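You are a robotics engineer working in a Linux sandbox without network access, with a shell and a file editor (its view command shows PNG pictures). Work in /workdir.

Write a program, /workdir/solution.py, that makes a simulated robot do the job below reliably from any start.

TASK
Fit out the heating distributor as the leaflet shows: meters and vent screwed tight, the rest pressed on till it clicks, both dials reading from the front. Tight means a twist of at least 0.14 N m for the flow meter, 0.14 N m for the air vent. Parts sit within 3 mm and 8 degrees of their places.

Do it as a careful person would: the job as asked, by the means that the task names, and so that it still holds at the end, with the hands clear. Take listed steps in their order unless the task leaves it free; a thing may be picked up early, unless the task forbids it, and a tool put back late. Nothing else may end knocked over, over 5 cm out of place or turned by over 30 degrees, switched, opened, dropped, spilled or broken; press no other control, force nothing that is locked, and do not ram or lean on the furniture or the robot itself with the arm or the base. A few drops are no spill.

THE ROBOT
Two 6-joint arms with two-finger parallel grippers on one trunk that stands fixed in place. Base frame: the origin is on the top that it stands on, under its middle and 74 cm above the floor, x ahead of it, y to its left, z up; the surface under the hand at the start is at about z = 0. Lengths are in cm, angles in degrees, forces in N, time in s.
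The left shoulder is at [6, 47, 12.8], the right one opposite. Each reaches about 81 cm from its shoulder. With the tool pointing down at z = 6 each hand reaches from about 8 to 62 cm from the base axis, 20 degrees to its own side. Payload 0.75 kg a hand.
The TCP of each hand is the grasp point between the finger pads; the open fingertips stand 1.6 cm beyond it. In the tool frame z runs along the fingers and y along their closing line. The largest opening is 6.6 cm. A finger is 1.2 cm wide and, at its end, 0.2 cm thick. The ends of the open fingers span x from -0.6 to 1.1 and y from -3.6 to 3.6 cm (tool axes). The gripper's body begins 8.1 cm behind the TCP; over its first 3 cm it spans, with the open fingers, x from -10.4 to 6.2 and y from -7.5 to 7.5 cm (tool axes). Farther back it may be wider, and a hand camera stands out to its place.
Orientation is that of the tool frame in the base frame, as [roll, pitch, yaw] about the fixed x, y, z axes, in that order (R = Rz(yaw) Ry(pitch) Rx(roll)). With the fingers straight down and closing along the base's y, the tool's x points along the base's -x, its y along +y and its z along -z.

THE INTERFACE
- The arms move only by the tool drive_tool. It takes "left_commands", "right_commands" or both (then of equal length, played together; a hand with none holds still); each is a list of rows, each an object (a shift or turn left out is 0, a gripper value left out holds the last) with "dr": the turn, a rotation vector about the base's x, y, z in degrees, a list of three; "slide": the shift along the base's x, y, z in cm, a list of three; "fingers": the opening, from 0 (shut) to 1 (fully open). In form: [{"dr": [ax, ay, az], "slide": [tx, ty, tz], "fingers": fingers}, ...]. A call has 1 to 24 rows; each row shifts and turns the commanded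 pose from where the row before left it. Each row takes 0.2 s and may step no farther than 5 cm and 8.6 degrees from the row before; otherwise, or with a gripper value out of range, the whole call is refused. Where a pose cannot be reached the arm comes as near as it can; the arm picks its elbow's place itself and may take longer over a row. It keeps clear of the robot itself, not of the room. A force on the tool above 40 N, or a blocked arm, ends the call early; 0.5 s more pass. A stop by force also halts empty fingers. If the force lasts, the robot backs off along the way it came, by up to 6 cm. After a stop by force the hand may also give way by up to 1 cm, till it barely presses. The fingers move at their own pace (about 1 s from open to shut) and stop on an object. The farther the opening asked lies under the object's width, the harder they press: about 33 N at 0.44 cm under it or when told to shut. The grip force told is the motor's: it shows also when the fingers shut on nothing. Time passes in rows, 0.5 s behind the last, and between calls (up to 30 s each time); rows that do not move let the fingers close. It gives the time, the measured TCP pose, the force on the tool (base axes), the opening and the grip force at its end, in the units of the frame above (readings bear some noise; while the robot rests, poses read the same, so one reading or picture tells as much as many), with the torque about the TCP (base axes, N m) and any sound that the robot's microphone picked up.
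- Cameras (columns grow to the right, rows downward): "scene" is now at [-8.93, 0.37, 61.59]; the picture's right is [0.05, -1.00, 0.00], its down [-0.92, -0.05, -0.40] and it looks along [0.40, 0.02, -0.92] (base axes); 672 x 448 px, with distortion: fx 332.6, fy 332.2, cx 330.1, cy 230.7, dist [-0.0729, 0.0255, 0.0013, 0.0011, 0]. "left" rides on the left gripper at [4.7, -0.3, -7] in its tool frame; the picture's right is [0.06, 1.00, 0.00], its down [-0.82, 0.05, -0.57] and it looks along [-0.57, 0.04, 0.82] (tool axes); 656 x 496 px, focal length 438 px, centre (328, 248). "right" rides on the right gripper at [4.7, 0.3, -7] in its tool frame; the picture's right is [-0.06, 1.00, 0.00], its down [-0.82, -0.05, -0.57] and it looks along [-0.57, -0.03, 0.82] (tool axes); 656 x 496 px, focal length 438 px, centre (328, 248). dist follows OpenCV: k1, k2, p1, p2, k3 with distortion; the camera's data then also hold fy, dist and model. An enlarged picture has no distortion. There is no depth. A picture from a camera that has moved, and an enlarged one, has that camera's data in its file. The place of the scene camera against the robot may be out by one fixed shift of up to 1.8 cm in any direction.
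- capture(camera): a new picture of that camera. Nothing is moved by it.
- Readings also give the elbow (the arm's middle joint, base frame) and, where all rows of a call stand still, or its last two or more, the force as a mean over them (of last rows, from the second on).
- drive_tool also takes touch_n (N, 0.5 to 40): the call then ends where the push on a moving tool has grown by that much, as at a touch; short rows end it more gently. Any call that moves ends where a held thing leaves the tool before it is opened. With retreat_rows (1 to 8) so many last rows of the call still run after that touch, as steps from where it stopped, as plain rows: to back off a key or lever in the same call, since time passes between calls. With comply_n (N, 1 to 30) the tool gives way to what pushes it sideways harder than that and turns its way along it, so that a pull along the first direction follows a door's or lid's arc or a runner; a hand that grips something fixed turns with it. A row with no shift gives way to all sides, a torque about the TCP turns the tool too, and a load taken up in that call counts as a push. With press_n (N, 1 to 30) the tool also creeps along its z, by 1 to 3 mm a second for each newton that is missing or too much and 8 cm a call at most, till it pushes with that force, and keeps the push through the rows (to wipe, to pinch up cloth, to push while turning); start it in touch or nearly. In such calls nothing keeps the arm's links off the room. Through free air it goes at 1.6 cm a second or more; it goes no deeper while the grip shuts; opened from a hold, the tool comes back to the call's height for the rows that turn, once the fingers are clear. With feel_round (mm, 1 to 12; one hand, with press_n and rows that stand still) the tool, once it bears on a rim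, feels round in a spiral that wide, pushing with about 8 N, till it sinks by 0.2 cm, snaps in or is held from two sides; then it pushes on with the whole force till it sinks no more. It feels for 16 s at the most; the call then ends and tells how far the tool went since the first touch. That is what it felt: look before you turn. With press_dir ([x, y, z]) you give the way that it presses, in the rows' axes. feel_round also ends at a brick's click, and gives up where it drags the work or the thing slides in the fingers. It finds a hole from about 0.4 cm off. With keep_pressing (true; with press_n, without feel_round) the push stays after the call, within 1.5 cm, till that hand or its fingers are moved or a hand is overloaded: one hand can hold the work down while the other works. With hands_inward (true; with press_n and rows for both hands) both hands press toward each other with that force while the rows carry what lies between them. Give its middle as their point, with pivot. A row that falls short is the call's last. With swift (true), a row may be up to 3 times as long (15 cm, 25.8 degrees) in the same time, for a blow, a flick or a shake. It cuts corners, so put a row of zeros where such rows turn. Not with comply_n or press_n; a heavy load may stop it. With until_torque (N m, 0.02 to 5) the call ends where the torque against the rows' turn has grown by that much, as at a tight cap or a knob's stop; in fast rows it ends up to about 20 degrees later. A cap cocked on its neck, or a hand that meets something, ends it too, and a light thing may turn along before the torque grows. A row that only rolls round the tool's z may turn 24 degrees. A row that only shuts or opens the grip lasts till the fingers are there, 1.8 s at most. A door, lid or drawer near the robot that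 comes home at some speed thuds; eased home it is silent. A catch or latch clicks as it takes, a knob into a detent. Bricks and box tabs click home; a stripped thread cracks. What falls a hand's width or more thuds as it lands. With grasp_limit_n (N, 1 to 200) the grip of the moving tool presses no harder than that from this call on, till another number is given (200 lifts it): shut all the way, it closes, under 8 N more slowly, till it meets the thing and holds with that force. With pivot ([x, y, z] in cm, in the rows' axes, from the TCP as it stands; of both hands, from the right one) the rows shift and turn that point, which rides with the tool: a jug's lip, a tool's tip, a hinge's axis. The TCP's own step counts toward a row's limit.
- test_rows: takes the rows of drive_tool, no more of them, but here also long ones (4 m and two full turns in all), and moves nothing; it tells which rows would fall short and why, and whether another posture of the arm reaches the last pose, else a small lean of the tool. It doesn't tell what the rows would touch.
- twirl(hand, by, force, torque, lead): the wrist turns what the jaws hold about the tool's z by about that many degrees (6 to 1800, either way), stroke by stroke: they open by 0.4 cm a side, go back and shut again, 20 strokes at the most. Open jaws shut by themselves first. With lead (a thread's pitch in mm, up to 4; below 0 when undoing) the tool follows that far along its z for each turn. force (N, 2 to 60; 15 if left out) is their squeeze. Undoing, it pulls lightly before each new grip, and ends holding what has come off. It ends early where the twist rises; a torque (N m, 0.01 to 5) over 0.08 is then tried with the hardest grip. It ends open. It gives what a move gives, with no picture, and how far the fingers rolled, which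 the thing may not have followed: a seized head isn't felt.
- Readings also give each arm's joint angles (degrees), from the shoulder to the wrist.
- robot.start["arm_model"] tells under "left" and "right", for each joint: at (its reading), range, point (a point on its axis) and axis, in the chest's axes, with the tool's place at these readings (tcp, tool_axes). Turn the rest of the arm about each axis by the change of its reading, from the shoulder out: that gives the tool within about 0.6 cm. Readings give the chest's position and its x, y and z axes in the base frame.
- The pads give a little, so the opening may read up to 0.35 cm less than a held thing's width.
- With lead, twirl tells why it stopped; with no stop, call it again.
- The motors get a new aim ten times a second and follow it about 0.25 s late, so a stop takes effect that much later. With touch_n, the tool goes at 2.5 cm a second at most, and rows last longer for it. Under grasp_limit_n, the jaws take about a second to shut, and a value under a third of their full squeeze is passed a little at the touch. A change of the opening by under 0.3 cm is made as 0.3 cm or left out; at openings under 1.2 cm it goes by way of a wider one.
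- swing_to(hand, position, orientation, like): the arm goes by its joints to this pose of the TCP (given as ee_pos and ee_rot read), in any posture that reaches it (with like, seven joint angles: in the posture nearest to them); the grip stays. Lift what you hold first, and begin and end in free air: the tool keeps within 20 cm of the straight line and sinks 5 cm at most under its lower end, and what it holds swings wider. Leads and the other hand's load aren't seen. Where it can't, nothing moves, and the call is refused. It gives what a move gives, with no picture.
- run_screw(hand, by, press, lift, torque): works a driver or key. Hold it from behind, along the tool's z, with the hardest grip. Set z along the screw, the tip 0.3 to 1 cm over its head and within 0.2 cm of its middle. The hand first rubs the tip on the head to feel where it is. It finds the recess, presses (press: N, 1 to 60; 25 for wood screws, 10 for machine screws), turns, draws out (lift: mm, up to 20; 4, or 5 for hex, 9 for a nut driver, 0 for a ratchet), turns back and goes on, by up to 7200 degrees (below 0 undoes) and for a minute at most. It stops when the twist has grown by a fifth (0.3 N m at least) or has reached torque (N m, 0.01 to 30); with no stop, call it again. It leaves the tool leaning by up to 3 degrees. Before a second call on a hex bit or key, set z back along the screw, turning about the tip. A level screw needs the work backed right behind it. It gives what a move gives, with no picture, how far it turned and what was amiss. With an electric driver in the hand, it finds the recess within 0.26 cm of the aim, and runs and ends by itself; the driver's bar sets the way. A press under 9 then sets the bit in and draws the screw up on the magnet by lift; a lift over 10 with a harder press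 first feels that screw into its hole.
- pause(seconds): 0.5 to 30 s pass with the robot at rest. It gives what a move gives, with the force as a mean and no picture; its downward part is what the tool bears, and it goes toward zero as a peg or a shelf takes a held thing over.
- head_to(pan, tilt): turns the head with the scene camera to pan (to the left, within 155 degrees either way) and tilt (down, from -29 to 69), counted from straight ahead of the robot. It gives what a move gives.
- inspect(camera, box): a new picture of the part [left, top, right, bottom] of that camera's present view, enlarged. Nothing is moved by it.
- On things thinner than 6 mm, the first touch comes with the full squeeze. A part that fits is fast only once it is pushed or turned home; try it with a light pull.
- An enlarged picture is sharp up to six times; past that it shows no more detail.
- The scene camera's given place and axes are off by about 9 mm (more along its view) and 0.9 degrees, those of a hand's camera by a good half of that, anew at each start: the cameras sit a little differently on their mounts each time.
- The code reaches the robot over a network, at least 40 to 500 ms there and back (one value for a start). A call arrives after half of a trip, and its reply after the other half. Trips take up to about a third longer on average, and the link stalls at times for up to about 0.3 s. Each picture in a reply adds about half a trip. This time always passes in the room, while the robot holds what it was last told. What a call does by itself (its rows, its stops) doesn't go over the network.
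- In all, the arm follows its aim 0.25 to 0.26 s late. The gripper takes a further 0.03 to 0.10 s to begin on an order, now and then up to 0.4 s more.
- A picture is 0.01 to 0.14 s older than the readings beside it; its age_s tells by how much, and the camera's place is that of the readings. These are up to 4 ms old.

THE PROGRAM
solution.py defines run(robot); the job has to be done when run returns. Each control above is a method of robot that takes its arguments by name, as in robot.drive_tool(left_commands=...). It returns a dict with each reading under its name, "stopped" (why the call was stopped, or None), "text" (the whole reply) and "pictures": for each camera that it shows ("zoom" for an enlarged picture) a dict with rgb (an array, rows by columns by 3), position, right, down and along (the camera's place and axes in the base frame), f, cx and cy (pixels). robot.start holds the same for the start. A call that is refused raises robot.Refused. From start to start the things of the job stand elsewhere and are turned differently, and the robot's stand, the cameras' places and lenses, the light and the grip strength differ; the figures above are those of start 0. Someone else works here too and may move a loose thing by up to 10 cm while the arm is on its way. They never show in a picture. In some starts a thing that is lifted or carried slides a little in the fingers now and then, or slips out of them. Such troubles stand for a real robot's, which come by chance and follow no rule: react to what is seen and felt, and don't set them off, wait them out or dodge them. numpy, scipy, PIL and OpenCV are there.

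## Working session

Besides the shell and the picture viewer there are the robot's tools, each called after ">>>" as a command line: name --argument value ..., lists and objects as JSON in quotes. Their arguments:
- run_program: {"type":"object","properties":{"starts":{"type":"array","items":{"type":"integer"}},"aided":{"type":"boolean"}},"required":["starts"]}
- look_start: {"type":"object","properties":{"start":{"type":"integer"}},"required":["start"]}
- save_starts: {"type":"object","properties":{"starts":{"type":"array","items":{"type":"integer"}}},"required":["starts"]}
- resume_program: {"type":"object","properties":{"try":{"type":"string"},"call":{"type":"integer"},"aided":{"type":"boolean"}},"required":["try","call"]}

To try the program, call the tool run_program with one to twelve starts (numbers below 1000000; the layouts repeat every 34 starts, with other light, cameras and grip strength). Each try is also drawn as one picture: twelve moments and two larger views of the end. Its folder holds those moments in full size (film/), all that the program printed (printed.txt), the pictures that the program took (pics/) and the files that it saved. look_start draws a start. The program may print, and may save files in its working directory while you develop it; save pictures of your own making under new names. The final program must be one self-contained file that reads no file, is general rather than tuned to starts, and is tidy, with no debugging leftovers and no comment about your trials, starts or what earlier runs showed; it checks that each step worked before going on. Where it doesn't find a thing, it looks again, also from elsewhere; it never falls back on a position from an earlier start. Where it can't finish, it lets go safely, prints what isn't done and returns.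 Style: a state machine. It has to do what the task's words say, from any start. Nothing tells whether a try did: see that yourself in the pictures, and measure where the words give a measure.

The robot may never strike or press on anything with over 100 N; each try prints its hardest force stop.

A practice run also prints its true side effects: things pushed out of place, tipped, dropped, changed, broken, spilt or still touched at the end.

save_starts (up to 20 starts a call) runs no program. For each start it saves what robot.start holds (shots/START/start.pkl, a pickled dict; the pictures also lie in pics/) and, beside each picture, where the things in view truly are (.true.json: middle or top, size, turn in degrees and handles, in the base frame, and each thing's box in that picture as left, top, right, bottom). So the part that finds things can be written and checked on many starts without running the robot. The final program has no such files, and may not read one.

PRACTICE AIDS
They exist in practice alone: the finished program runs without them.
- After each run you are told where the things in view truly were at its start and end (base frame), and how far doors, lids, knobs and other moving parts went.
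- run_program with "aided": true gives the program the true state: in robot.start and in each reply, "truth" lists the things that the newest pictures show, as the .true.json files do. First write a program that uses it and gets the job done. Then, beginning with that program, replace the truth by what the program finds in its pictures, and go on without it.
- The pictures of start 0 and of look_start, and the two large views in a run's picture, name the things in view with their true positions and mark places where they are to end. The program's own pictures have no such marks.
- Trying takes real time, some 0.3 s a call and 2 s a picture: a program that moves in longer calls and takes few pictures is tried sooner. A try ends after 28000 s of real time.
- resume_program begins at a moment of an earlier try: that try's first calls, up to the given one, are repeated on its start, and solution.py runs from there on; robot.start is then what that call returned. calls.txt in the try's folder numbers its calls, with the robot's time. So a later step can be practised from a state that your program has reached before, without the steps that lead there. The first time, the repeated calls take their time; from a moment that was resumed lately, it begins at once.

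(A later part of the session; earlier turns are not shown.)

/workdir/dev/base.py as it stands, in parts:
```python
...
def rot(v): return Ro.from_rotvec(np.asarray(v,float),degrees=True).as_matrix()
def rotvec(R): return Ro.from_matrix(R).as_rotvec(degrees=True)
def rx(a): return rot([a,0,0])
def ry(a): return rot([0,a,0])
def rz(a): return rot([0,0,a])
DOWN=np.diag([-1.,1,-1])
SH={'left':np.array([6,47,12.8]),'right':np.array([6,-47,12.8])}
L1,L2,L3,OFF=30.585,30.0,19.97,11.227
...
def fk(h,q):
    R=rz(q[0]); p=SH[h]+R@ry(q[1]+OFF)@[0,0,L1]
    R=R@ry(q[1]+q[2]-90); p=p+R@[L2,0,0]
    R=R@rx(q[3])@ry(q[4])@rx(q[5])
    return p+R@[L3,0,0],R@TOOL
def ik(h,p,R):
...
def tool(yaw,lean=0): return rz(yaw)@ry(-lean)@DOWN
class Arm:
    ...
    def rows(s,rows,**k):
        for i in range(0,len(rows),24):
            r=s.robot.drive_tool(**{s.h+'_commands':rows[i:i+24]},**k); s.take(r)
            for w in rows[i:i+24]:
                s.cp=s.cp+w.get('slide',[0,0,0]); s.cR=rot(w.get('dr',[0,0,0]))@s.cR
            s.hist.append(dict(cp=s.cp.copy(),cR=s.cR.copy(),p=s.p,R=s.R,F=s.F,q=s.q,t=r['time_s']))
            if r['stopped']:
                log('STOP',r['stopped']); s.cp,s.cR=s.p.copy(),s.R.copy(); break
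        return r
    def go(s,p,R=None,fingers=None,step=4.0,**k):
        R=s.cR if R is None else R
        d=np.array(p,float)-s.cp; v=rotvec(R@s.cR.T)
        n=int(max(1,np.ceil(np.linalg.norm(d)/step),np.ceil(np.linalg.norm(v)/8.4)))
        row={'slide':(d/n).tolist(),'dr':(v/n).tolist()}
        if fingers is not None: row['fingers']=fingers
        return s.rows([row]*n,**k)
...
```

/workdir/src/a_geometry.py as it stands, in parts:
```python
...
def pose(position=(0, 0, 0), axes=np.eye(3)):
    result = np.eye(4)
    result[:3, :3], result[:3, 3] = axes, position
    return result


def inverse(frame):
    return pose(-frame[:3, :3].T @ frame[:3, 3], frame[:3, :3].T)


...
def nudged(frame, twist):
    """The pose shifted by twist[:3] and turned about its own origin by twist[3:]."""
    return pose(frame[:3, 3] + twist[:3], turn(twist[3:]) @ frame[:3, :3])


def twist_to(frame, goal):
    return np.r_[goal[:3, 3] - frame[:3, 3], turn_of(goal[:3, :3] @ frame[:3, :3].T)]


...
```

```bash
cd /workdir; cat > dev/cal2.py <<'E'
import sys,os; sys.path[:0]=['/workdir/dev','/workdir']
os.chdir('/tmp')
from trk import *
from base import fk,ik,SH,rz,ry,rx,L1,L2,L3,OFF
os.chdir('/workdir')
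from scipy.optimize import least_squares
sets=pickle.load(open('dev/calsets.pkl','rb'))
def moments(h,q):
    R0=rz(q[0]); e=SH[h]+R0@ry(q[1]+OFF)@[0,0,L1]; R2=R0@ry(q[1]+q[2]-90); w=e+R2@[L2,0,0]; R3=R2@rx(q[3]); R4=R3@ry(q[4]); g=w+R4@[9,0,0]
    ms=[((SH[h]+e)/2*0.6+0.4*e,0.8),((e+w)/2,0.75),(g,0.7)]
    def m(o,ax,L): return sum(np.cross(c-o,[0,0,-k*0.0981])@ax for c,k in L)
    return np.array([0,m(SH[h],R0[:,1],ms),m(e,R0[:,1],ms[1:]),m(w,R2[:,0],ms[2:]),m(w,R3[:,1],ms[2:]),0])
def run(k,use,show=False):
    obs=sets[k]; h=k[1]; m0=inverse(obs[0]['tp'])@obs[0]['cam']; m0[:3,3]=[4.7,-0.3 if h=='left' else 0.3,-7]
    for o in obs: o['tau']=moments(h,o['q'])
    def res(x):
        r=[]; 
        for o in obs:
            q=o['q']+x[:6]*('off' in use)+x[16:22]*o['tau']*('sag' in use)+x[22:28]*np.tanh((o['qc']-o['q'])/0.2)*('play' in use)+x[28:34]*(o['q']-[0,10,80,0,80,0])/100*('gain' in use)
            P,R=fk(h,q); cam=pose(P,R)@nudged(m0,x[6:12])
            D=nudged(o['D'],np.r_[x[12:15],0,0,x[15]]); true=D@inverse(o['T'])
            e=twist_to(cam@pose((0,0,11)),true@pose((0,0,11))); r.append(e/[.03,.03,.05,.15,.15,.15])
        return np.r_[np.ravel(r),x/np.r_[[2]*6,[.4]*3,[.6]*3,.3,.1,.1,.4,[1]*6,[1]*6,[2]*6]]
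    s=least_squares(res,np.zeros(34),loss='soft_l1'); r=s.fun[:-34].reshape(-1,6)*[.03,.03,.05,.15,.15,.15]; x=s.x
    print(k,use,'rms',np.sqrt((r**2).mean(0)),'med',np.median(abs(r),0))
    if show: print('   off',x[:6],'mount',x[6:12],'D',x[12:16],'\n   sag',x[16:22],'play',x[22:28],'gain',x[28:34])
for k in sets:
    run(k,['off'],1); run(k,['off','sag'],1); run(k,['off','sag','play','gain'],1)
E
python3 dev/cal2.py
```

```text
(0, 'left') ['off'] rms [0.15 0.41 0.13 0.13 0.1  0.14] med [0.09 0.2  0.08 0.1  0.08 0.08]
   off [ 0.27 -0.07 -1.98 -1.18  2.6   0.55] mount [-0.49  0.19  0.69  0.07 -0.24  0.02] D [-0.02 -0.05  0.54  0.15] 
   sag [0. 0. 0. 0. 0. 0.] play [0. 0. 0. 0. 0. 0.] gain [0. 0. 0. 0. 0. 0.]
(0, 'left') ['off', 'sag'] rms [0.15 0.41 0.13 0.12 0.09 0.14] med [0.09 0.19 0.07 0.08 0.07 0.08]
   off [ 0.25 -0.13 -3.08 -1.18  2.63  0.56] mount [-0.49  0.19  0.64  0.07 -0.24  0.02] D [-0.04 -0.04  0.58  0.12] 
   sag [ 0.    0.01  0.36 -0.21 -0.54  0.  ] play [0. 0. 0. 0. 0. 0.] gain [0. 0. 0. 0. 0. 0.]
(0, 'left') ['off', 'sag', 'play', 'gain'] rms [0.06 0.07 0.07 0.2  0.26 0.3 ] med [0.04 0.03 0.04 0.12 0.13 0.22]
   off [-2.47  2.7  -1.3  -1.18  0.18  0.59] mount [-0.13  0.04 -0.69  0.23 -0.32  0.05] D [-0.41  0.18  0.81 -0.22] 
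   sag [-0.   -0.51  0.62 -0.16  0.61  0.  ] play [0.08 0.01 0.04 0.1  0.12 0.2 ] gain [-4.27 -0.07 -4.94  0.89 -1.78 -0.68]
(0, 'right') ['off'] rms [0.09 0.25 0.1  0.13 0.11 0.06] med [0.05 0.16 0.05 0.06 0.06 0.04]
   off [ 0.59  0.62 -1.13 -2.87  2.54 -1.52] mount [-0.34 -0.24  0.69 -0.01 -0.2  -0.07] D [-0.32 -0.59  0.82  0.34] 
   sag [0. 0. 0. 0. 0. 0.] play [0. 0. 0. 0. 0. 0.] gain [0. 0. 0. 0. 0. 0.]
(0, 'right') ['off', 'sag'] rms [0.09 0.25 0.1  0.12 0.11 0.07] med [0.05 0.16 0.05 0.06 0.07 0.04]
   off [ 0.59  0.7  -1.54 -2.88  2.47 -1.52] mount [-0.35 -0.25  0.81 -0.02 -0.2  -0.07] D [-0.3  -0.57  0.65  0.36] 
   sag [ 0.   -0.    0.13  0.41  0.43  0.  ] play [0. 0. 0. 0. 0. 0.] gain [0. 0. 0. 0. 0. 0.]
(0, 'right') ['off', 'sag', 'play', 'gain'] rms [0.02 0.02 0.05 0.13 0.15 0.2 ] med [0.02 0.02 0.03 0.08 0.06 0.13]
   off [ 4.52  4.94 -1.73 -2.88  0.51 -1.2 ] mount [ 0.   -0.23  0.03 -0.03 -0.18 -0.06] D [-0.26 -0.22  0.02  0.25] 
   sag [ 0.   -0.46  0.35  0.26 -0.62  0.  ] play [ 0.01  0.01  0.02 -0.02  0.03 -0.01] gain [-6.1  -1.3  -3.78 -1.32 -1.43 -0.66]
(2, 'left') ['off'] rms [0.1  0.33 0.14 0.1  0.1  0.05] med [0.04 0.24 0.12 0.07 0.05 0.03]
   off [-0.34 -0.2   0.02  0.36  1.42 -2.27] mount [-0.86  0.15  0.26  0.02 -0.11 -0.16] D [-0.64  0.5   0.18 -0.17] 
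   sag [0. 0. 0. 0. 0. 0.] play [0. 0. 0. 0. 0. 0.] gain [0. 0. 0. 0. 0. 0.]
(2, 'left') ['off', 'sag'] rms [0.11 0.32 0.13 0.11 0.14 0.06] med [0.04 0.25 0.09 0.07 0.1  0.04]
   off [-0.11  1.11  0.07  0.33  1.42 -1.99] mount [-0.87  0.14  0.11  0.   -0.11 -0.15] D [-0.36  0.34  0.19 -0.22] 
   sag [-0.   -0.11 -0.22 -0.78  0.25  0.  ] play [0. 0. 0. 0. 0. 0.] gain [0. 0. 0. 0. 0. 0.]
(2, 'left') ['off', 'sag', 'play', 'gain'] rms [0.04 0.04 0.04 0.13 0.16 0.2 ] med [0.02 0.02 0.01 0.06 0.09 0.16]
   off [-3.52  4.03 -1.54  0.27  0.03 -2.31] mount [-0.48 -0.03 -0.51  0.03 -0.09 -0.13] D [-0.68  0.33  0.09 -0.17] 
   sag [-0.   -0.55  0.58  0.3   0.11 -0.  ] play [ 0.04 -0.03 -0.03  0.11 -0.04  0.16] gain [-5.21 -0.24 -4.19  0.49 -1.46 -0.66]
(2, 'right') ['off'] rms [0.09 0.37 0.13 0.14 0.1  0.16] med [0.05 0.27 0.06 0.07 0.06 0.03]
   off [-0.34 -0.66 -1.09  1.16  1.81  4.07] mount [-1.   -0.07  0.6  -0.19  0.15  0.18] D [-0.35 -0.06  1.36  0.07] 
   sag [0. 0. 0. 0. 0. 0.] play [0. 0. 0. 0. 0. 0.] gain [0. 0. 0. 0. 0. 0.]
(2, 'right') ['off', 'sag'] rms [0.09 0.36 0.13 0.15 0.11 0.13] med [0.05 0.27 0.06 0.07 0.04 0.04]
   off [-0.37 -0.61 -2.62  1.16  1.64  4.04] mount [-1.   -0.07  0.7  -0.19  0.18  0.18] D [-0.31 -0.05  1.19  0.07] 
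   sag [-0.   -0.01  0.52 -0.94  0.1   0.  ] play [0. 0. 0. 0. 0. 0.] gain [0. 0. 0. 0. 0. 0.]
(2, 'right') ['off', 'sag', 'play', 'gain'] rms [0.08 0.04 0.07 0.14 0.14 0.32] med [0.03 0.02 0.03 0.08 0.1  0.1 ]
   off [ 2.6   2.37 -0.04  1.1  -0.76  4.22] mount [-0.71 -0.14  0.24 -0.18  0.17  0.19] D [-0.48 -0.08  0.41  0.06] 
   sag [ 0.   -0.5   0.44  0.33 -0.56  0.  ] play [-0.05 -0.05 -0.01  0.05  0.07  0.23] gain [-4.69 -0.33 -4.84  0.22 -2.13 -0.15]
(3, 'left') ['off'] rms [0.09 0.33 0.13 0.13 0.09 0.06] med [0.04 0.24 0.11 0.06 0.04 0.03]
   off [-0.11 -0.25 -0.24 -1.37  0.48  0.88] mount [-1.15  0.3   0.56 -0.   -0.42  0.04] D [-0.41  0.41  0.29 -0.36] 
   sag [0. 0. 0. 0. 0. 0.] play [0. 0. 0. 0. 0. 0.] gain [0. 0. 0. 0. 0. 0.]
(3, 'left') ['off', 'sag'] rms [0.09 0.32 0.13 0.09 0.12 0.06] med [0.03 0.28 0.09 0.06 0.06 0.04]
   off [ 0.07  0.86  0.01 -1.45  0.43  1.21] mount [-1.15  0.29  0.32 -0.03 -0.4   0.06] D [-0.2   0.27  0.36 -0.52] 
   sag [ 0.   -0.09 -0.24 -0.48  0.09  0.  ] play [0. 0. 0. 0. 0. 0.] gain [0. 0. 0. 0. 0. 0.]
(3, 'left') ['off', 'sag', 'play', 'gain'] rms [0.06 0.03 0.04 0.16 0.2  0.29] med [0.02 0.01 0.02 0.07 0.14 0.23]
   off [-2.5   4.96 -2.11 -1.47 -1.32  1.08] mount [-0.8   0.12 -0.38 -0.09 -0.29  0.07] D [-0.11  0.08  0.06 -0.26] 
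   sag [-0.   -0.62  0.56  0.01  0.4   0.  ] play [ 0.88 -0.01 -0.04 -0.02 -0.09 -0.12] gain [-5.86  0.05 -4.01  0.61 -0.87 -0.74]
(3, 'right') ['off'] rms [0.07 0.43 0.1  0.13 0.11 0.1 ] med [0.05 0.43 0.07 0.1  0.09 0.03]
   off [ 0.53  0.17 -0.68 -1.24  1.51 -2.29] mount [-1.12 -0.    0.76 -0.11  0.64 -0.14] D [-0.28 -0.12  0.57  0.38] 
   sag [0. 0. 0. 0. 0. 0.] play [0. 0. 0. 0. 0. 0.] gain [0. 0. 0. 0. 0. 0.]
(3, 'right') ['off', 'sag'] rms [0.07 0.42 0.1  0.12 0.13 0.05] med [0.06 0.41 0.09 0.06 0.09 0.03]
   off [ 0.51  0.01 -3.6  -1.23  1.33 -2.34] mount [-1.11  0.03  0.84 -0.12  0.67 -0.15] D [-0.31 -0.14  0.4   0.42] 
   sag [-0.    0.02  0.98 -1.23 -0.21  0.  ] play [0. 0. 0. 0. 0. 0.] gain [0. 0. 0. 0. 0. 0.]
(3, 'right') ['off', 'sag', 'play', 'gain'] rms [0.05 0.04 0.06 0.12 0.21 0.26] med [0.04 0.03 0.04 0.09 0.11 0.13]
   off [ 3.    2.14 -0.65 -1.27 -0.73 -2.03] mount [-0.8   0.01  0.04 -0.07  0.46 -0.14] D [-0.65 -0.41  0.19  0.34] 
   sag [-0.   -0.42  0.88  0.48 -0.17  0.  ] play [0.46 0.02 0.   0.19 0.07 0.32] gain [-4.85 -0.91 -4.97  0.12 -1.54 -0.35]
```

```bash
cd /workdir; python3 - <<'E'
s=open('dev/cal2.py').read()
s=s.replace("true=D@inverse(o['T'])","T=o['T'].copy(); T[:3,3]*=1+x[34]/100; true=D@pose((0,0,-9.8*x[34]/100))@inverse(T)")
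s=s.replace("[2]*6]]","[2]*6,10]]").replace("zeros(34)","zeros(35)").replace("[:-34]","[:-35]")
s=s.replace("'D',x[12:16],'\\n   sag',x[16:22],'play',x[22:28],'gain',x[28:34])","'D',x[12:16],'scale',x[34].round(2),*(['\\n   sag',x[16:22],'play',x[22:28]] if 'sag' in use else []))")
s=s.replace("run(k,['off'],1); run(k,['off','sag'],1); run(k,['off','sag','play','gain'],1)","run(k,['off'],0); run(k,['off','sag','play'],1)")
open('dev/cal2.py','w').write(s)
E
python3 dev/cal2.py
```

```text
(0, 'left') ['off'] rms [0.03 0.02 0.05 0.13 0.1  0.06] med [0.02 0.01 0.03 0.1  0.08 0.05]
(0, 'left') ['off', 'sag', 'play'] rms [0.02 0.02 0.04 0.13 0.09 0.07] med [0.02 0.01 0.02 0.09 0.07 0.04]
   off [ 0.33  0.2  -0.19 -1.16  0.54  0.52] mount [ 0.16 -0.04 -0.65  0.12 -0.27  0.05] D [-0.1  -0.01  0.    0.23] scale 5.45 
   sag [-0.    0.01 -0.01 -0.31 -0.02  0.  ] play [ 0.    0.   -0.03  0.02  0.05  0.02]
(0, 'right') ['off'] rms [0.02 0.03 0.04 0.12 0.12 0.06] med [0.01 0.01 0.02 0.07 0.08 0.05]
(0, 'right') ['off', 'sag', 'play'] rms [0.02 0.03 0.04 0.12 0.11 0.06] med [0.01 0.02 0.02 0.07 0.07 0.04]
   off [ 0.65  0.58 -0.21 -2.88  1.59 -1.33] mount [ 0.29 -0.25  0.4  -0.01 -0.19 -0.06] D [-0.39 -0.25 -0.05  0.23] scale 5.59 
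   sag [-0.   -0.03  0.09  0.09 -0.26  0.  ] play [-0.    0.01  0.03  0.    0.04 -0.02]
(2, 'left') ['off'] rms [0.02 0.03 0.04 0.09 0.1  0.05] med [0.02 0.01 0.03 0.04 0.05 0.03]
(2, 'left') ['off', 'sag', 'play'] rms [0.02 0.03 0.03 0.08 0.1  0.05] med [0.01 0.01 0.02 0.06 0.05 0.04]
   off [-0.17  0.09  0.28  0.36  1.42 -2.21] mount [-0.21 -0.02 -0.31  0.02 -0.1  -0.13] D [-0.52  0.11 -0.04 -0.1 ] scale 5.36 
   sag [-0.   -0.01 -0.17  0.03  0.3   0.  ] play [ 0.01 -0.03 -0.01  0.03 -0.04  0.02]
(2, 'right') ['off'] rms [0.03 0.02 0.05 0.1  0.12 0.07] med [0.02 0.01 0.05 0.07 0.06 0.05]
(2, 'right') ['off', 'sag', 'play'] rms [0.03 0.02 0.05 0.1  0.11 0.06] med [0.01 0.01 0.03 0.05 0.05 0.05]
   off [-0.6  -0.47  0.86  1.08  0.42  4.12] mount [-0.46 -0.17  0.45 -0.21  0.15  0.2 ] D [ 0.    0.04  0.03 -0.28] scale 5.42 
   sag [ 0.    0.01 -0.27 -0.06  0.35  0.  ] play [-0.03 -0.04  0.    0.    0.04 -0.04]
(3, 'left') ['off'] rms [0.02 0.01 0.04 0.12 0.09 0.05] med [0.02 0.01 0.02 0.05 0.07 0.03]
(3, 'left') ['off', 'sag', 'play'] rms [0.02 0.02 0.03 0.11 0.1  0.05] med [0.01 0.01 0.02 0.05 0.07 0.03]
   off [-0.05  0.23  0.08 -1.4   0.28  0.94] mount [-0.54  0.14 -0.16 -0.02 -0.4   0.06] D [-0.05  0.01 -0.02  0.02] scale 5.49 
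   sag [ 0.   -0.02 -0.17 -0.22  0.14 -0.  ] play [-0.4  -0.01  0.02 -0.   -0.    0.02]
(3, 'right') ['off'] rms [0.02 0.02 0.06 0.13 0.12 0.04] med [0.01 0.01 0.05 0.12 0.11 0.03]
(3, 'right') ['off', 'sag', 'play'] rms [0.02 0.02 0.05 0.1  0.1  0.05] med [0.01 0.01 0.04 0.07 0.08 0.04]
   off [ 0.23  0.29 -0.71 -1.26  0.88 -2.19] mount [-0.55 -0.03  0.16 -0.12  0.59 -0.13] D [-0.08 -0.02 -0.02  0.04] scale 5.59 
   sag [-0.    0.01  0.15  0.21 -0.32 -0.  ] play [ 0.06  0.01 -0.03  0.02  0.03  0.02]
```

```bash
cd /workdir
cat > /tmp/t.py <<'E'
import sys,os; sys.path[:0]=['/workdir/dev','/workdir']
os.chdir('/tmp')
from base import *
os.chdir('/workdir')
import glob
print({(t['name'],tuple(t['size'])) for f in glob.glob('shots/*/pics/*.true.json') for t in json.load(open(f))['things']})
for s,h in ((3,'right'),(0,'left')):
    d=pickle.load(open(f'runs/007_start{s}/data.pkl','rb')); H=d['hist'][h]; last=None
    for i,x in enumerate(H[:24]):
        q=ik(h,x['p'],x['R']); qc=ik(h,x['cp'],x['cR'])
        if i%2==0 or i<3: print(i,x['t'],(qc-last).round(0) if last is not None else qc.round(0),'dq',(q-qc).round(2),'dp',x['p']-x['cp'],x['F'])
        if i%2==0:last=qc
E
python3 /tmp/t.py
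```

```text
{('heating distributor', (32.8, 14.4, 8.6)), ('air vent', (2.8, 2.8, 6.0)), ('lock collar', (3.2, 3.4, 1.3)), ('actuator head', (4.0, 4.0, 5.1)), ('flow meter', (2.4, 2.4, 6.8)), ('adaptor ring', (3.0, 3.2, 1.1))}
0 118.5 [ 32. -14.  99.   0.  95.   2.] dq [-2.82  1.26 -1.55 -0.29  0.6  -0.75] dp [ 1.24 -1.02  0.18] [9.2 5.7 6.2]
1 120.5 [ 33.  18.  -6.  -0. -12.  59.] dq [-1.8  -1.99  1.68 -1.03  1.1   0.02] dp [ 0.8  -1.84  0.43] [ -4.9 -10.1  -4.1]
2 121.7 [ 33.  18.  -6.  -0. -12.  59.] dq [-1.65 -2.02  1.65 -1.06  0.82  0.38] dp [ 0.77 -1.7   0.47] [-3.7 -8.3 -3. ]
4 125.5 [  1.   9.  -7.  -0. -16. -55.] dq [-1.61 -2.62  3.03 -0.13 -0.45  0.52] dp [ 0.64 -1.76  0.35] [ -6.7 -10.   -2.2]
6 128.4 [ -3.  20. -32.   0.  26.   1.] dq [-1.39 -2.97  4.45 -0.26 -1.95  0.45] dp [ 0.7  -1.49  0.31] [ -9.  -16.9  -5.5]
8 131.8 [  9. -20.  32.  -3. -30.  42.] dq [-1.62 -0.31  1.93 -0.49  0.2   0.53] dp [ 1.1  -1.4  -0.95] [ 7.6 14.6  1.7]
10 136.5 [ -28.   -3.   -7.    3.   28. -116.] dq [-2.73 -0.62  0.04  1.28  0.81 -0.32] dp [ 0.7  -1.39  0.43] [-11.   -8.2  -6. ]
12 139.5 [ -2.  -4.   6.   0.  -5. -26.] dq [-2.9   1.82 -1.36  1.17  1.82 -0.81] dp [ 1.12 -1.2  -0.57] [9.3 7.8 3.5]
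14 144.7 [ 22.  -0.   7.  -0.  -4. 124.] dq [-1.99 -1.17  1.34 -0.88  0.13 -0.1 ] dp [ 1.08 -1.43  0.1 ] [ 0.6  0.  -1.6]
16 148.5 [  5. -12.  21.  -7. -30.  48.] dq [-2.17 -0.3   0.37 -0.15  1.81  0.01] dp [ 1.06 -1.42 -0.24] [ 6.2 10.3  0.9]
18 151.9 [  0.  36. -55.   7.  40. -32.] dq [-1.43 -2.32  3.11 -1.13 -0.71  1.09] dp [ 1.12 -1.53  0.39] [ -7.2 -17.3  -5.8]
20 157.3 [ -17.  -15.   30.    4.  -29. -136.] dq [-2.64  1.28 -0.35  2.12  1.72 -1.1 ] dp [ 0.95 -1.24 -0.94] [ 9.9 12.1  0.7]
22 161.5 [ 14.  26. -44.  -4.  33.  88.] dq [-1.73 -3.16  5.06 -0.2  -2.31 -0.08] dp [ 1.14 -1.5   0.31] [ -9.1 -19.1  -5.9]
0 2.6 [-32. -14.  99.   0.  95.  -2.] dq [ 0.02 -0.38 -0.37 -0.3   0.64 -0.1 ] dp [-0.22  0.03  0.38] [ 1.8 -2.1  5.4]
1 5.2 [-19.  34. -26.  -0.  -9.  60.] dq [ 0.46 -0.05  0.46 -0.68  0.47 -0.23] dp [-0.11  0.35 -0.19] [-11.9  15.1  -5.8]
2 6.2 [-19.  34. -26.  -0.  -9.  60.] dq [ 0.39  0.24  0.05 -0.73  0.67 -0.1 ] dp [-0.1   0.22 -0.21] [-11.6  15.3  -6.4]
4 8.7 [  6. -13.  20.  -3. -17.  34.] dq [-0.04  2.25 -0.9  -0.12  1.5  -0.32] dp [-0.06 -0.05 -1.24] [ 12.  -12.7   2.7]
6 12.6 [ -12.  -17.    9.    3.   17. -100.] dq [ 0.28  1.18 -0.21 -0.42 -0.23  0.2 ] dp [ 0.19 -0.27 -0.53] [  8.2 -10.6   2. ]
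8 15.4 [-19.  -3.  16.  10. -36. -51.] dq [-0.23  0.53  0.08  0.15 -0.05 -0.12] dp [-0.1  -0.05 -0.38] [ 2.3 -8.3  3.8]
10 17.7 [ 20.   2. -12. -10.  34.  26.] dq [-0.53 -0.58  0.89  0.11 -0.48 -0.53] dp [-0.35  0.09 -0.16] [-7.2  8.4 -7.7]
12 20.2 [-13.  11.  -5.   5. -17.  11.] dq [ 0.07 -0.66  1.17 -0.38 -0.22 -0.26] dp [-0.25  0.44 -0.23] [-4.7 10.9 -3.1]
14 23.6 [29.  2. -8. -5. 18. 88.] dq [ 0.26  0.    0.29 -0.93  0.49  0.13] dp [-0.32  0.06 -0.15] [-11.    8.3  -6.3]
16 26.7 [ -7. -16.  29.   6. -46.  37.] dq [ 0.16  1.76 -1.07 -0.98  1.82  0.77] dp [-0.   -0.1  -0.78] [  9.1 -11.1   1.4]
18 31.6 [ -25.   47.  -77.   -6.   63. -146.] dq [ 0.1   0.16  0.32  0.08 -0.13  0.14] dp [ 0.11  0.05 -0.31] [ -7.6  24.4 -10. ]
20 34.2 [  5.   9.  -4.   0.  -6. -20.] dq [-0.35 -0.41  1.32  0.44 -0.4  -0.17] dp [-0.26  0.17 -0.3 ] [-10.8  23.8  -5.9]
22 38.0 [  1. -13.  20.  -0.  -7.  78.] dq [ 0.13  2.24 -0.06 -0.51 -0.01  0.07] dp [-0.01 -0.13 -1.91] [  6.9 -16.4   0.9]
```

```bash
cd /workdir; sed -i "s/F=s.F,q=s.q,t=r\['time_s'\]/F=s.F,T=np.array(r[s.h+'_torque']),mF=r.get(s.h+'_mean force'),n=len(rows),q=s.q,t=r['time_s']/" dev/base.py
cat > dev/collect2.py <<'E'
def run(robot):
    rng=np.random.default_rng(int(robot.start['left_ee_pos'][0]*100))
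    hist={}
    A={h:Arm(robot,h) for h in SH}
    r=robot.drive_tool(left_commands=[{}],right_commands=[{}])
    for h,sg in (('right',-1),('left',1)):
        a=A[h]
        a.go([30,sg*40,26],tool(-sg*10))
        for k in range(9):
            while True:
                rr=rng.uniform(25,64); th=-sg*rng.uniform(20,65); p=SH[h]+rz(th)@[rr,0,0]; p[2]=rng.uniform(14,20) if abs(p[1])<27 else rng.uniform(11,14)
                R=rz(th+rng.uniform(-30,30))@ry(-rng.uniform(0,35)*(k%2))@rz(rng.uniform(-60,60))@DOWN
                q=ik(h,p,R)
                if q is not None and 28<q[2]<150 and q[4]<118 and p[0]<38: break
            a.go(a.cp*[1,1,0]+[0,0,20],step=2) if a.cp[2]<15 and ik(h,a.cp*[1,1,0]+[0,0,20],a.cR) is not None else 0
            a.go(p,R,step=3)
            for j in range(11):
                dq=rng.choice([-1,1],6)*rng.uniform(0,1,6)*np.array([0.8,2.5,2.5,2,2,2])*(1 if j%3 else 0.2)
                qc=ik(h,a.cp,a.cR); dq-=0.3*(qc-q)*(j%3>0)
                P,RR=fk(h,qc+dq); a.go(P,RR,step=[5,0.5][j%2])
            a.rows([{}]*5)
        a.go([28,sg*40,26],tool(0))
        hist[h]=a.hist
    pickle.dump(hist,open('data.pkl','wb'))
E
cat dev/base.py dev/collect2.py > solution.py
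```

```text
(no output)
```

>>> run_program --starts '[0,1]'

```text
start 0: the program ran to its end; ended at 271 s after 245 calls; force stops 0; side effects: none; picture: runs/008_start0/film.png
truly, at the start (base frame, cm): heating distributor middle [30.1, 6.0, 5.5], turned -91.0 degrees; flow meter middle [41.0, 43.7, 4.8], turned -91.0 degrees; flow meter middle [41.0, 38.1, 4.8], turned -91.0 degrees; flow meter middle [40.9, 32.5, 4.8], turned -91.0 degrees; flow meter middle [41.8, 23.5, 2.4], turned -156.0 degrees; air vent middle [40.2, -32.0, 5.2], turned -91.0 degrees; lock collar middle [34.2, 28.8, 1.9], turned -91.0 degrees; lock collar middle [34.4, 37.7, 1.9], turned -168.0 degrees; lock collar middle [48.7, 33.0, 0.7], turned -121.0 degrees; lock collar middle [26.7, 37.5, 1.9], turned 94.0 degrees; adaptor ring middle [46.0, 40.2, 1.8], turned -30.0 degrees; adaptor ring middle [28.6, 45.9, 1.8], turned -29.0 degrees; adaptor ring middle [22.8, 45.6, 1.8], turned 105.0 degrees; adaptor ring middle [21.8, 29.4, 1.8], turned -26.0 degrees; actuator head middle [42.0, -1.6, 3.2], turned 43.0 degrees; actuator head middle [31.1, -26.1, 3.2], turned -117.0 degrees
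truly, at the end (base frame, cm): heating distributor middle [30.1, 6.0, 5.5], turned -91.0 degrees; flow meter middle [41.0, 43.7, 4.8], turned -91.0 degrees; flow meter middle [41.0, 38.1, 4.8], turned -91.0 degrees; flow meter middle [40.9, 32.5, 4.8], turned -91.0 degrees; flow meter middle [41.9, 23.1, 2.4], turned -77.0 degrees; air vent middle [40.2, -32.0, 5.2], turned -91.0 degrees; lock collar middle [34.2, 28.8, 1.9], turned -91.0 degrees; lock collar middle [34.4, 37.7, 1.9], turned -168.0 degrees; lock collar middle [48.7, 33.0, 0.7], turned -121.0 degrees; lock collar middle [26.7, 37.5, 1.9], turned 94.0 degrees; adaptor ring middle [46.0, 40.2, 1.8], turned -30.0 degrees; adaptor ring middle [28.6, 45.9, 1.8], turned -29.0 degrees; adaptor ring middle [22.8, 45.6, 1.8], turned 105.0 degrees; adaptor ring middle [21.8, 29.4, 1.8], turned -26.0 degrees; actuator head middle [42.3, -1.8, 3.2], turned -35.0 degrees; actuator head middle [35.6, -18.6, 3.2], turned -31.0 degrees

start 1: the program ran to its end; ended at 338 s after 244 calls; force stops 0; side effects: none; picture: runs/008_start1/film.png
truly, at the start (base frame, cm): heating distributor middle [31.5, 5.6, 5.5], turned -90.0 degrees; flow meter middle [42.0, 43.5, 4.8], turned -90.0 degrees; flow meter middle [42.0, 37.9, 4.8], turned -90.0 degrees; flow meter middle [42.0, 32.3, 4.8], turned -90.0 degrees; flow meter middle [42.0, 26.7, 4.8], turned -90.0 degrees; air vent middle [42.0, -32.2, 5.2], turned -90.0 degrees; lock collar middle [34.3, 28.6, 1.9], turned -94.0 degrees; lock collar middle [48.8, 42.9, 1.2], turned -47.0 degrees; lock collar middle [48.8, 30.4, 1.2], turned -18.0 degrees; lock collar middle [35.9, 44.9, 1.9], turned 69.0 degrees; adaptor ring middle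 [32.4, 34.1, 1.8], turned 13.0 degrees; adaptor ring middle [28.9, 27.3, 1.8], turned 3.0 degrees; adaptor ring middle [12.7, 35.2, 0.6], turned 75.0 degrees; adaptor ring middle [19.7, 43.1, 1.8], turned -130.0 degrees; actuator head middle [50.3, -10.4, 2.6], turned 30.0 degrees; actuator head middle [53.1, -35.4, 2.0], turned 4.0 degrees
truly, at the end (base frame, cm): heating distributor middle [31.5, 5.6, 5.5], turned -90.0 degrees; flow meter middle [42.0, 43.5, 4.8], turned -90.0 degrees; flow meter middle [42.0, 37.9, 4.8], turned -90.0 degrees; flow meter middle [42.0, 32.3, 4.8], turned -90.0 degrees; flow meter middle [42.0, 26.7, 4.8], turned -90.0 degrees; air vent middle [42.0, -32.2, 5.2], turned -90.0 degrees; lock collar middle [34.3, 28.6, 1.9], turned -94.0 degrees; lock collar middle [48.8, 42.9, 1.2], turned -47.0 degrees; lock collar middle [48.8, 30.4, 1.2], turned -18.0 degrees; lock collar middle [35.9, 44.9, 1.9], turned 69.0 degrees; adaptor ring middle [32.4, 34.1, 1.8], turned 13.0 degrees; adaptor ring middle [28.9, 27.3, 1.8], turned 3.0 degrees; adaptor ring middle [12.7, 35.2, 0.6], turned 75.0 degrees; adaptor ring middle [19.7, 43.1, 1.8], turned -130.0 degrees; actuator head middle [50.3, -10.4, 2.6], turned 30.0 degrees; actuator head middle [53.1, -35.4, 2.0], turned 4.0 degrees
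```

```bash
cd /workdir; cat > dev/fric.py <<'E'
import sys,os; sys.path[:0]=['/workdir/dev','/workdir']
os.chdir('/tmp')
from base import *
os.chdir('/workdir')
def jac(h,q):
    p,R=fk(h,q); J=[]
    for e in np.eye(6)*1e-3:
        p2,R2=fk(h,q+e); J.append(np.r_[(p2-p)/100,np.radians(rotvec(R2@R.T))]/np.radians(1e-3))
    return np.array(J).T
def moments(h,q):
    R0=rz(q[0]); e=SH[h]+R0@ry(q[1]+OFF)@[0,0,L1]; R2=R0@ry(q[1]+q[2]-90); w=e+R2@[L2,0,0]; R3=R2@rx(q[3]); R4=R3@ry(q[4]); g=w+R4@[9,0,0]
    ms=[((SH[h]+e)/2*0.6+0.4*e,0.8),((e+w)/2,0.75),(g,0.7)]
    def m(o,ax,L): return sum(np.cross(c-o,[0,0,-k*0.0981])@ax for c,k in L)
    return np.array([0,m(SH[h],R0[:,1],ms),m(e,R0[:,1],ms[1:]),m(w,R2[:,0],ms[2:]),m(w,R3[:,1],ms[2:]),0])
rows={}
for s in (0,1):
    H=pickle.load(open(f'runs/008_start{s}/data.pkl','rb'))
    for h in H:
        L=[]; ql=None
        for x in H[h]:
            q=ik(h,x['p'],x['R']); qc=ik(h,x['cp'],x['cR'])
            if q is None or qc is None: continue
            if ql is not None: L.append(np.r_[qc-q,q-ql,jac(h,q).T@np.r_[x['F'],x['T']],moments(h,q),q])
            ql=q
        rows[s,h]=np.array(L)
from PIL import Image,ImageDraw
W=Image.new('RGB',(6*280,3*260),'white'); dr=ImageDraw.Draw(W)
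cols=['red','blue','green','orange']
for j in range(6):
    for r,(a,b,ra,rb,nm) in enumerate([(6+j,j,2.5,[1,3,3,2,3,2][j],'lag vs move'),(j,12+j,[1,3,3,2,3,2][j],[3,6,6,1,1,0.5][j],'tau vs lag'),(18+j,j,[1,10,6,1,1,1][j],[1,3,3,2,3,2][j],'lag vs grav')]):
        ox,oy=j*280+140,r*260+130
        dr.line([ox-130,oy,ox+130,oy],'gray'); dr.line([ox,oy-120,ox,oy+120],'gray'); dr.text((ox-130,oy-125),f'j{j} {nm} x{ra} y{rb}','black')
        for c,(k,L) in zip(cols,rows.items()):
            for v in L:
                if r==2 and abs(v[6+j])<0.15: continue
                x=ox+np.clip(v[a]/ra,-1,1)*130; y=oy-np.clip(v[b]/rb,-1,1)*120; dr.ellipse([x-1,y-1,x+1,y+1],c)
W.save('/tmp/m.png')
pickle.dump(rows,open('dev/fric.pkl','wb'))
E
python3 dev/fric.py; grep STOP runs/008*/log.txt
```

```text
(no output)
```

View /tmp/m.png

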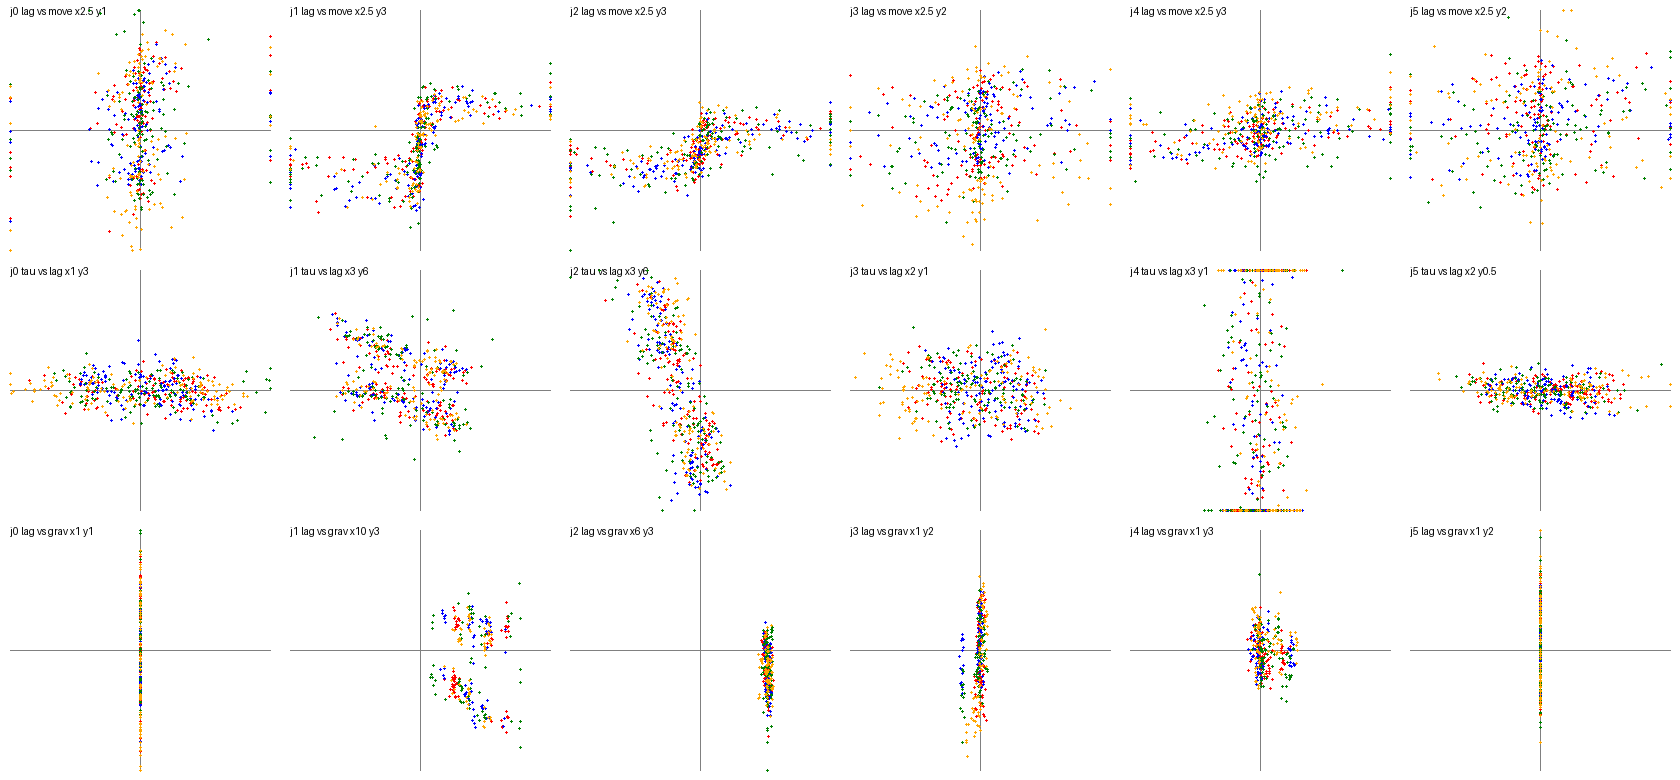

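```bash
cd /workdir; cat > /tmp/t.py <<'E'
import sys,os; sys.path[:0]=['/workdir/dev','/workdir']
os.chdir('/tmp')
from base import *
os.chdir('/workdir')
H=pickle.load(open(f'runs/008_start0/data.pkl','rb'))
h='right'; ql=None
for x in H[h][:30]:
    q=ik(h,x['p'],x['R']); qc=ik(h,x['cp'],x['cR'])
    if ql is not None: print(x['n'],'cmd',(qc-qcl).round(1),'mv',(q-ql).round(2),'lag',(qc-q).round(2),'rd',(np.array(x['q'])[[0,1,3,4,5,6]]-q).round(1)[:3])
    ql=q;qcl=qc
print(q)
E
python3 /tmp/t.py
```

```text
7 cmd [  5.8   8.3  18.4   0.  -26.7 -50.4] mv [  5.51   7.13  18.43   0.63 -26.46 -50.49] lag [ 0.62  0.63  0.28 -0.6  -0.62  0.16] rd [0. 0. 0.]
1 cmd [ 0.  -0.4 -0.2  0.1 -0.   0.1] mv [ 0.26  0.03  0.21  0.08 -0.31 -0.47] lag [ 0.4   0.2  -0.16 -0.58 -0.36  0.72] rd [-0. -0. -0.]
3 cmd [-0.7 -1.6  2.5 -1.2 -1.9 -0.7] mv [-0.52 -0.67  2.32 -0.82 -2.01 -0.83] lag [ 0.26 -0.69  0.04 -0.92 -0.3   0.87] rd [-0.   0.1 -0. ]
1 cmd [-0.  -0.7 -0.9  0.4  2.5  0.3] mv [-0.12 -0.66 -0.14 -0.09  2.13  0.11] lag [ 0.33 -0.75 -0.7  -0.45  0.04  1.06] rd [ 0.1  0.  -0. ]
1 cmd [ 0.  -0.3 -0.4  0.3  0.2  0.1] mv [ 0.02 -0.27 -0.56  0.31  0.55  0.21] lag [ 0.34 -0.8  -0.52 -0.46 -0.34  0.96] rd [ 0.1 -0.   0.1]
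1 cmd [ 0.6  0.2  0.8 -0.3  1.7  0.4] mv [ 0.37 -0.08  0.07 -0.14  1.42  0.63] lag [ 0.55 -0.52  0.18 -0.66 -0.05  0.72] rd [ 0. -0. -0.]
4 cmd [ 0.5 -1.6 -1.5 -1.  -0.   0.2] mv [ 0.56 -1.46 -0.54 -1.05  0.17  0.07] lag [ 0.49 -0.68 -0.79 -0.6  -0.25  0.9 ] rd [-0.   0.  -0.1]
1 cmd [ 0.1  0.4  0.1 -0.2  0.3 -0.2] mv [-0.    0.04 -0.11  0.    0.08 -0.01] lag [ 0.63 -0.32 -0.54 -0.82 -0.06  0.72] rd [-0. -0.  0.]
5 cmd [-0.5 -1.  -2.3  0.6 -1.  -0.4] mv [-0.12 -0.33 -2.35  0.23 -0.35 -0.17] lag [ 0.2  -1.   -0.47 -0.46 -0.72  0.47] rd [-0.  0. -0.]
1 cmd [ 0.2  0.8  1.3 -1.  -1.9 -0.5] mv [-0.09 -0.14  0.66 -0.54 -2.1  -0.65] lag [ 0.47 -0.1   0.2  -0.89 -0.55  0.63] rd [ 0.1 -0.   0. ]
1 cmd [ 0.1 -0.2  0.1 -0.3 -0.2 -0.2] mv [ 0.06  0.02  0.17 -0.43 -0.48 -0.09] lag [ 0.48 -0.37  0.12 -0.79 -0.28  0.5 ] rd [ 0. -0. -0.]
1 cmd [ 0.6  2.4 -0.   0.1  0.1  1.2] mv [ 0.64  1.25  0.08 -0.11 -0.03  1.14] lag [ 0.4   0.78  0.02 -0.59 -0.19  0.58] rd [-0.  0. -0.]
5 cmd [0. 0. 0. 0. 0. 0.] mv [0.01 0.03 0.02 0.   0.09 0.01] lag [ 0.39  0.74 -0.01 -0.59 -0.27  0.57] rd [0.1 0.1 0.1]
4 cmd [ 0.  -2.5 -9.5  0.1 12.  -0.5] mv [ 0.02 -0.85 -9.   -0.04 11.83 -0.18] lag [ 0.37 -0.95 -0.53 -0.4  -0.05  0.21] rd [ 0.  -0.1  0.1]
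5 cmd [ 10.8   2.8  11.3   4.8 -18.6 -26.7] mv [ 10.41   1.33  10.43   4.86 -17.66 -26.94] lag [ 0.78  0.57  0.33 -0.5  -0.96  0.47] rd [ 0.   0.1 -0.1]
1 cmd [-0.1  0.5  0.4  0.3  0.2 -0. ] mv [ 0.15  0.55  0.49  0.35 -0.19 -0.26] lag [ 0.5   0.52  0.23 -0.53 -0.53  0.68] rd [0.1 0.  0. ]
3 cmd [ 0.6 -2.6  0.7 -1.1  1.2  0.6] mv [ 0.32 -1.01  0.56 -0.61  1.05  0.25] lag [ 0.73 -1.07  0.31 -0.99 -0.38  1.06] rd [-0.   0.1 -0. ]
1 cmd [-0.8 -1.4  0.1  1.3 -1.9 -1.5] mv [-0.27 -1.45  0.17  0.85 -1.5  -1.23] lag [ 0.25 -1.    0.29 -0.51 -0.73  0.81] rd [ 0.  -0.1  0. ]
1 cmd [-0.1 -0.2  0.  -0.2  0.2 -0.2] mv [-0.28 -0.25  0.07  0.08 -0.02 -0.29] lag [ 0.44 -0.92  0.25 -0.79 -0.51  0.91] rd [ 0. -0.  0.]
1 cmd [-0.6  0.8 -0.5 -1.2  0.8 -0.1] mv [-0.49 -0.01  0.01 -0.86  0.29 -0.3 ] lag [ 0.37 -0.14 -0.3  -1.1  -0.02  1.07] rd [ 0. -0.  0.]
2 cmd [ 0.   0.  -0.1  1.4  1.2 -1.1] mv [-0.1   0.    0.01  1.08  1.32 -0.92] lag [ 0.52 -0.13 -0.45 -0.74 -0.18  0.85] rd [ 0.  -0.  -0.1]
1 cmd [-0.1 -0.5  0.3  0.2  0.  -0. ] mv [ 0.01  0.03 -0.14 -0.03  0.41  0.12] lag [ 0.41 -0.62  0.   -0.52 -0.58  0.69] rd [-0.  -0.1  0.1]
2 cmd [ 0.7 -0.7  0.4  0.8  0.4  0.5] mv [ 0.49 -0.08  0.02  0.68  0.23  0.36] lag [ 0.61 -1.23  0.41 -0.44 -0.46  0.79] rd [-0.  0.  0.]
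1 cmd [-0.5 -1.1  0.9  0.1  1.  -1.2] mv [-0.23 -1.29  0.95  0.26  0.81 -1.31] lag [ 0.38 -1.    0.32 -0.62 -0.24  0.85] rd [ 0. -0. -0.]
1 cmd [ 0.1  0.2  0.3 -0.2 -0.   0.1] mv [-0.05 -0.02  0.31  0.02  0.13 -0.09] lag [ 0.58 -0.83  0.28 -0.82 -0.4   1.06] rd [-0.  0. -0.]
1 cmd [ 0.1  1.2  1.4 -1.1 -0.9 -0.6] mv [-0.01 -0.03  1.52 -0.99 -0.64 -0.67] lag [ 0.68  0.39  0.21 -0.97 -0.67  1.11] rd [-0.  0. -0.]
5 cmd [0. 0. 0. 0. 0. 0.] mv [ 0.01 -0.    0.09 -0.2  -0.04 -0.02] lag [ 0.67  0.39  0.12 -0.77 -0.63  1.13] rd [ 0.1  0.  -0. ]
4 cmd [  0.   -3.3 -11.4  -0.2  14.7   0.7] mv [  0.    -1.77 -10.89  -0.25  14.19   0.76] lag [ 0.66 -1.17 -0.38 -0.74 -0.11  1.08] rd [-0.  0. -0.]
14 cmd [ 26.2  30.  -28.   -2.5   3.2 137.5] mv [ 27.15  28.45 -27.51  -4.13   2.85 138.81] lag [-0.25  0.39 -0.82  0.9   0.2  -0.24] rd [-0.1 -0.  -0. ]
[59.68  8.64 89.73 -0.9  81.86 63.71]
```

```bash
cd /workdir; python3 - <<'E'
s=open('dev/fric.py').read()
s=s.replace("""        L=[]; ql=None
""","""        from scipy.optimize import least_squares
        Q=np.array([ik(h,x['p'],x['R']) for x in H[h]]); MV=np.diff(Q,axis=0); G=np.array([moments(h,q) for q in Q[1:]])
        def lag(z): return np.array([ik(h,x['cp']+z[:3],x['cR']@rot(z[3:6])) for x in H[h]])[1:]-Q[1:]
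        def res(z):
            l=lag(z); sg=np.sign(MV); m=sg*z[6:12]; m[:,1:3]+=sg[:,1:3]*G[:,1:3]*z[12:14]+G[:,1:3]*z[14:16]
            return np.r_[((l-m)*(abs(MV)>0.3)).ravel()/0.1,z[13]*10]
        z=least_squares(res,np.zeros(16),loss='soft_l1').x; print(s,h,'off',z[:6],'half',z[6:12],'load',z[12:14].round(3),'bias',z[14:16].round(3))
        for x in H[h]: x['cp']=x['cp']+z[:3]; x['cR']=x['cR']@rot(z[3:6])
        L=[]; ql=None
""")
open('dev/fric.py','w').write(s)
E
python3 dev/fric.py; python3 -c "
import pickle
for s in range(4):
    d=pickle.load(open(f'shots/{s}/start.pkl','rb')); print(d['left_ee_pos'],d['left_ee_rot'],d['right_ee_pos'],d['right_ee_rot'])"
```

```text
0 right off [ 0.03 -0.05  0.34 -0.02 -0.7  -0.07] half [0.14 0.56 0.42 0.17 0.26 0.15] load [ 0.09 -0.  ] bias [-0.19 -0.14]
0 left off [-0.08  0.01  0.27  0.33 -0.45 -0.03] half [0.13 0.57 0.5  0.18 0.24 0.18] load [ 0.1  -0.01] bias [-0.18 -0.18]
1 right off [-0.08 -0.03  0.33 -0.14 -0.65  0.13] half [0.12 0.59 0.81 0.14 0.2  0.19] load [ 0.1  -0.14] bias [-0.2  -0.12]
1 left off [ 0.08  0.02  0.32  0.1  -1.09 -0.06] half [0.14 0.32 0.59 0.16 0.21 0.12] load [ 0.14 -0.06] bias [-0.21 -0.14]
[26.99, 31.95, 34.66] [179.8, -0.4, 179.9] [30.07, -46.97, 32.64] [179.9, -0.4, 179.9]
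[37.32, 42.1, 28.39] [179.9, -0.5, -179.9] [30.05, -46.98, 32.65] [-180.0, -0.3, -179.8]
[29.8, 19.14, 26.23] [179.5, -0.4, 180.0] [39.64, -47.02, 25.79] [-179.9, -0.6, -179.9]
[30.83, 17.47, 26.23] [179.5, -0.4, 179.9] [32.25, -14.7, 26.23] [-179.6, -0.3, -180.0]
```

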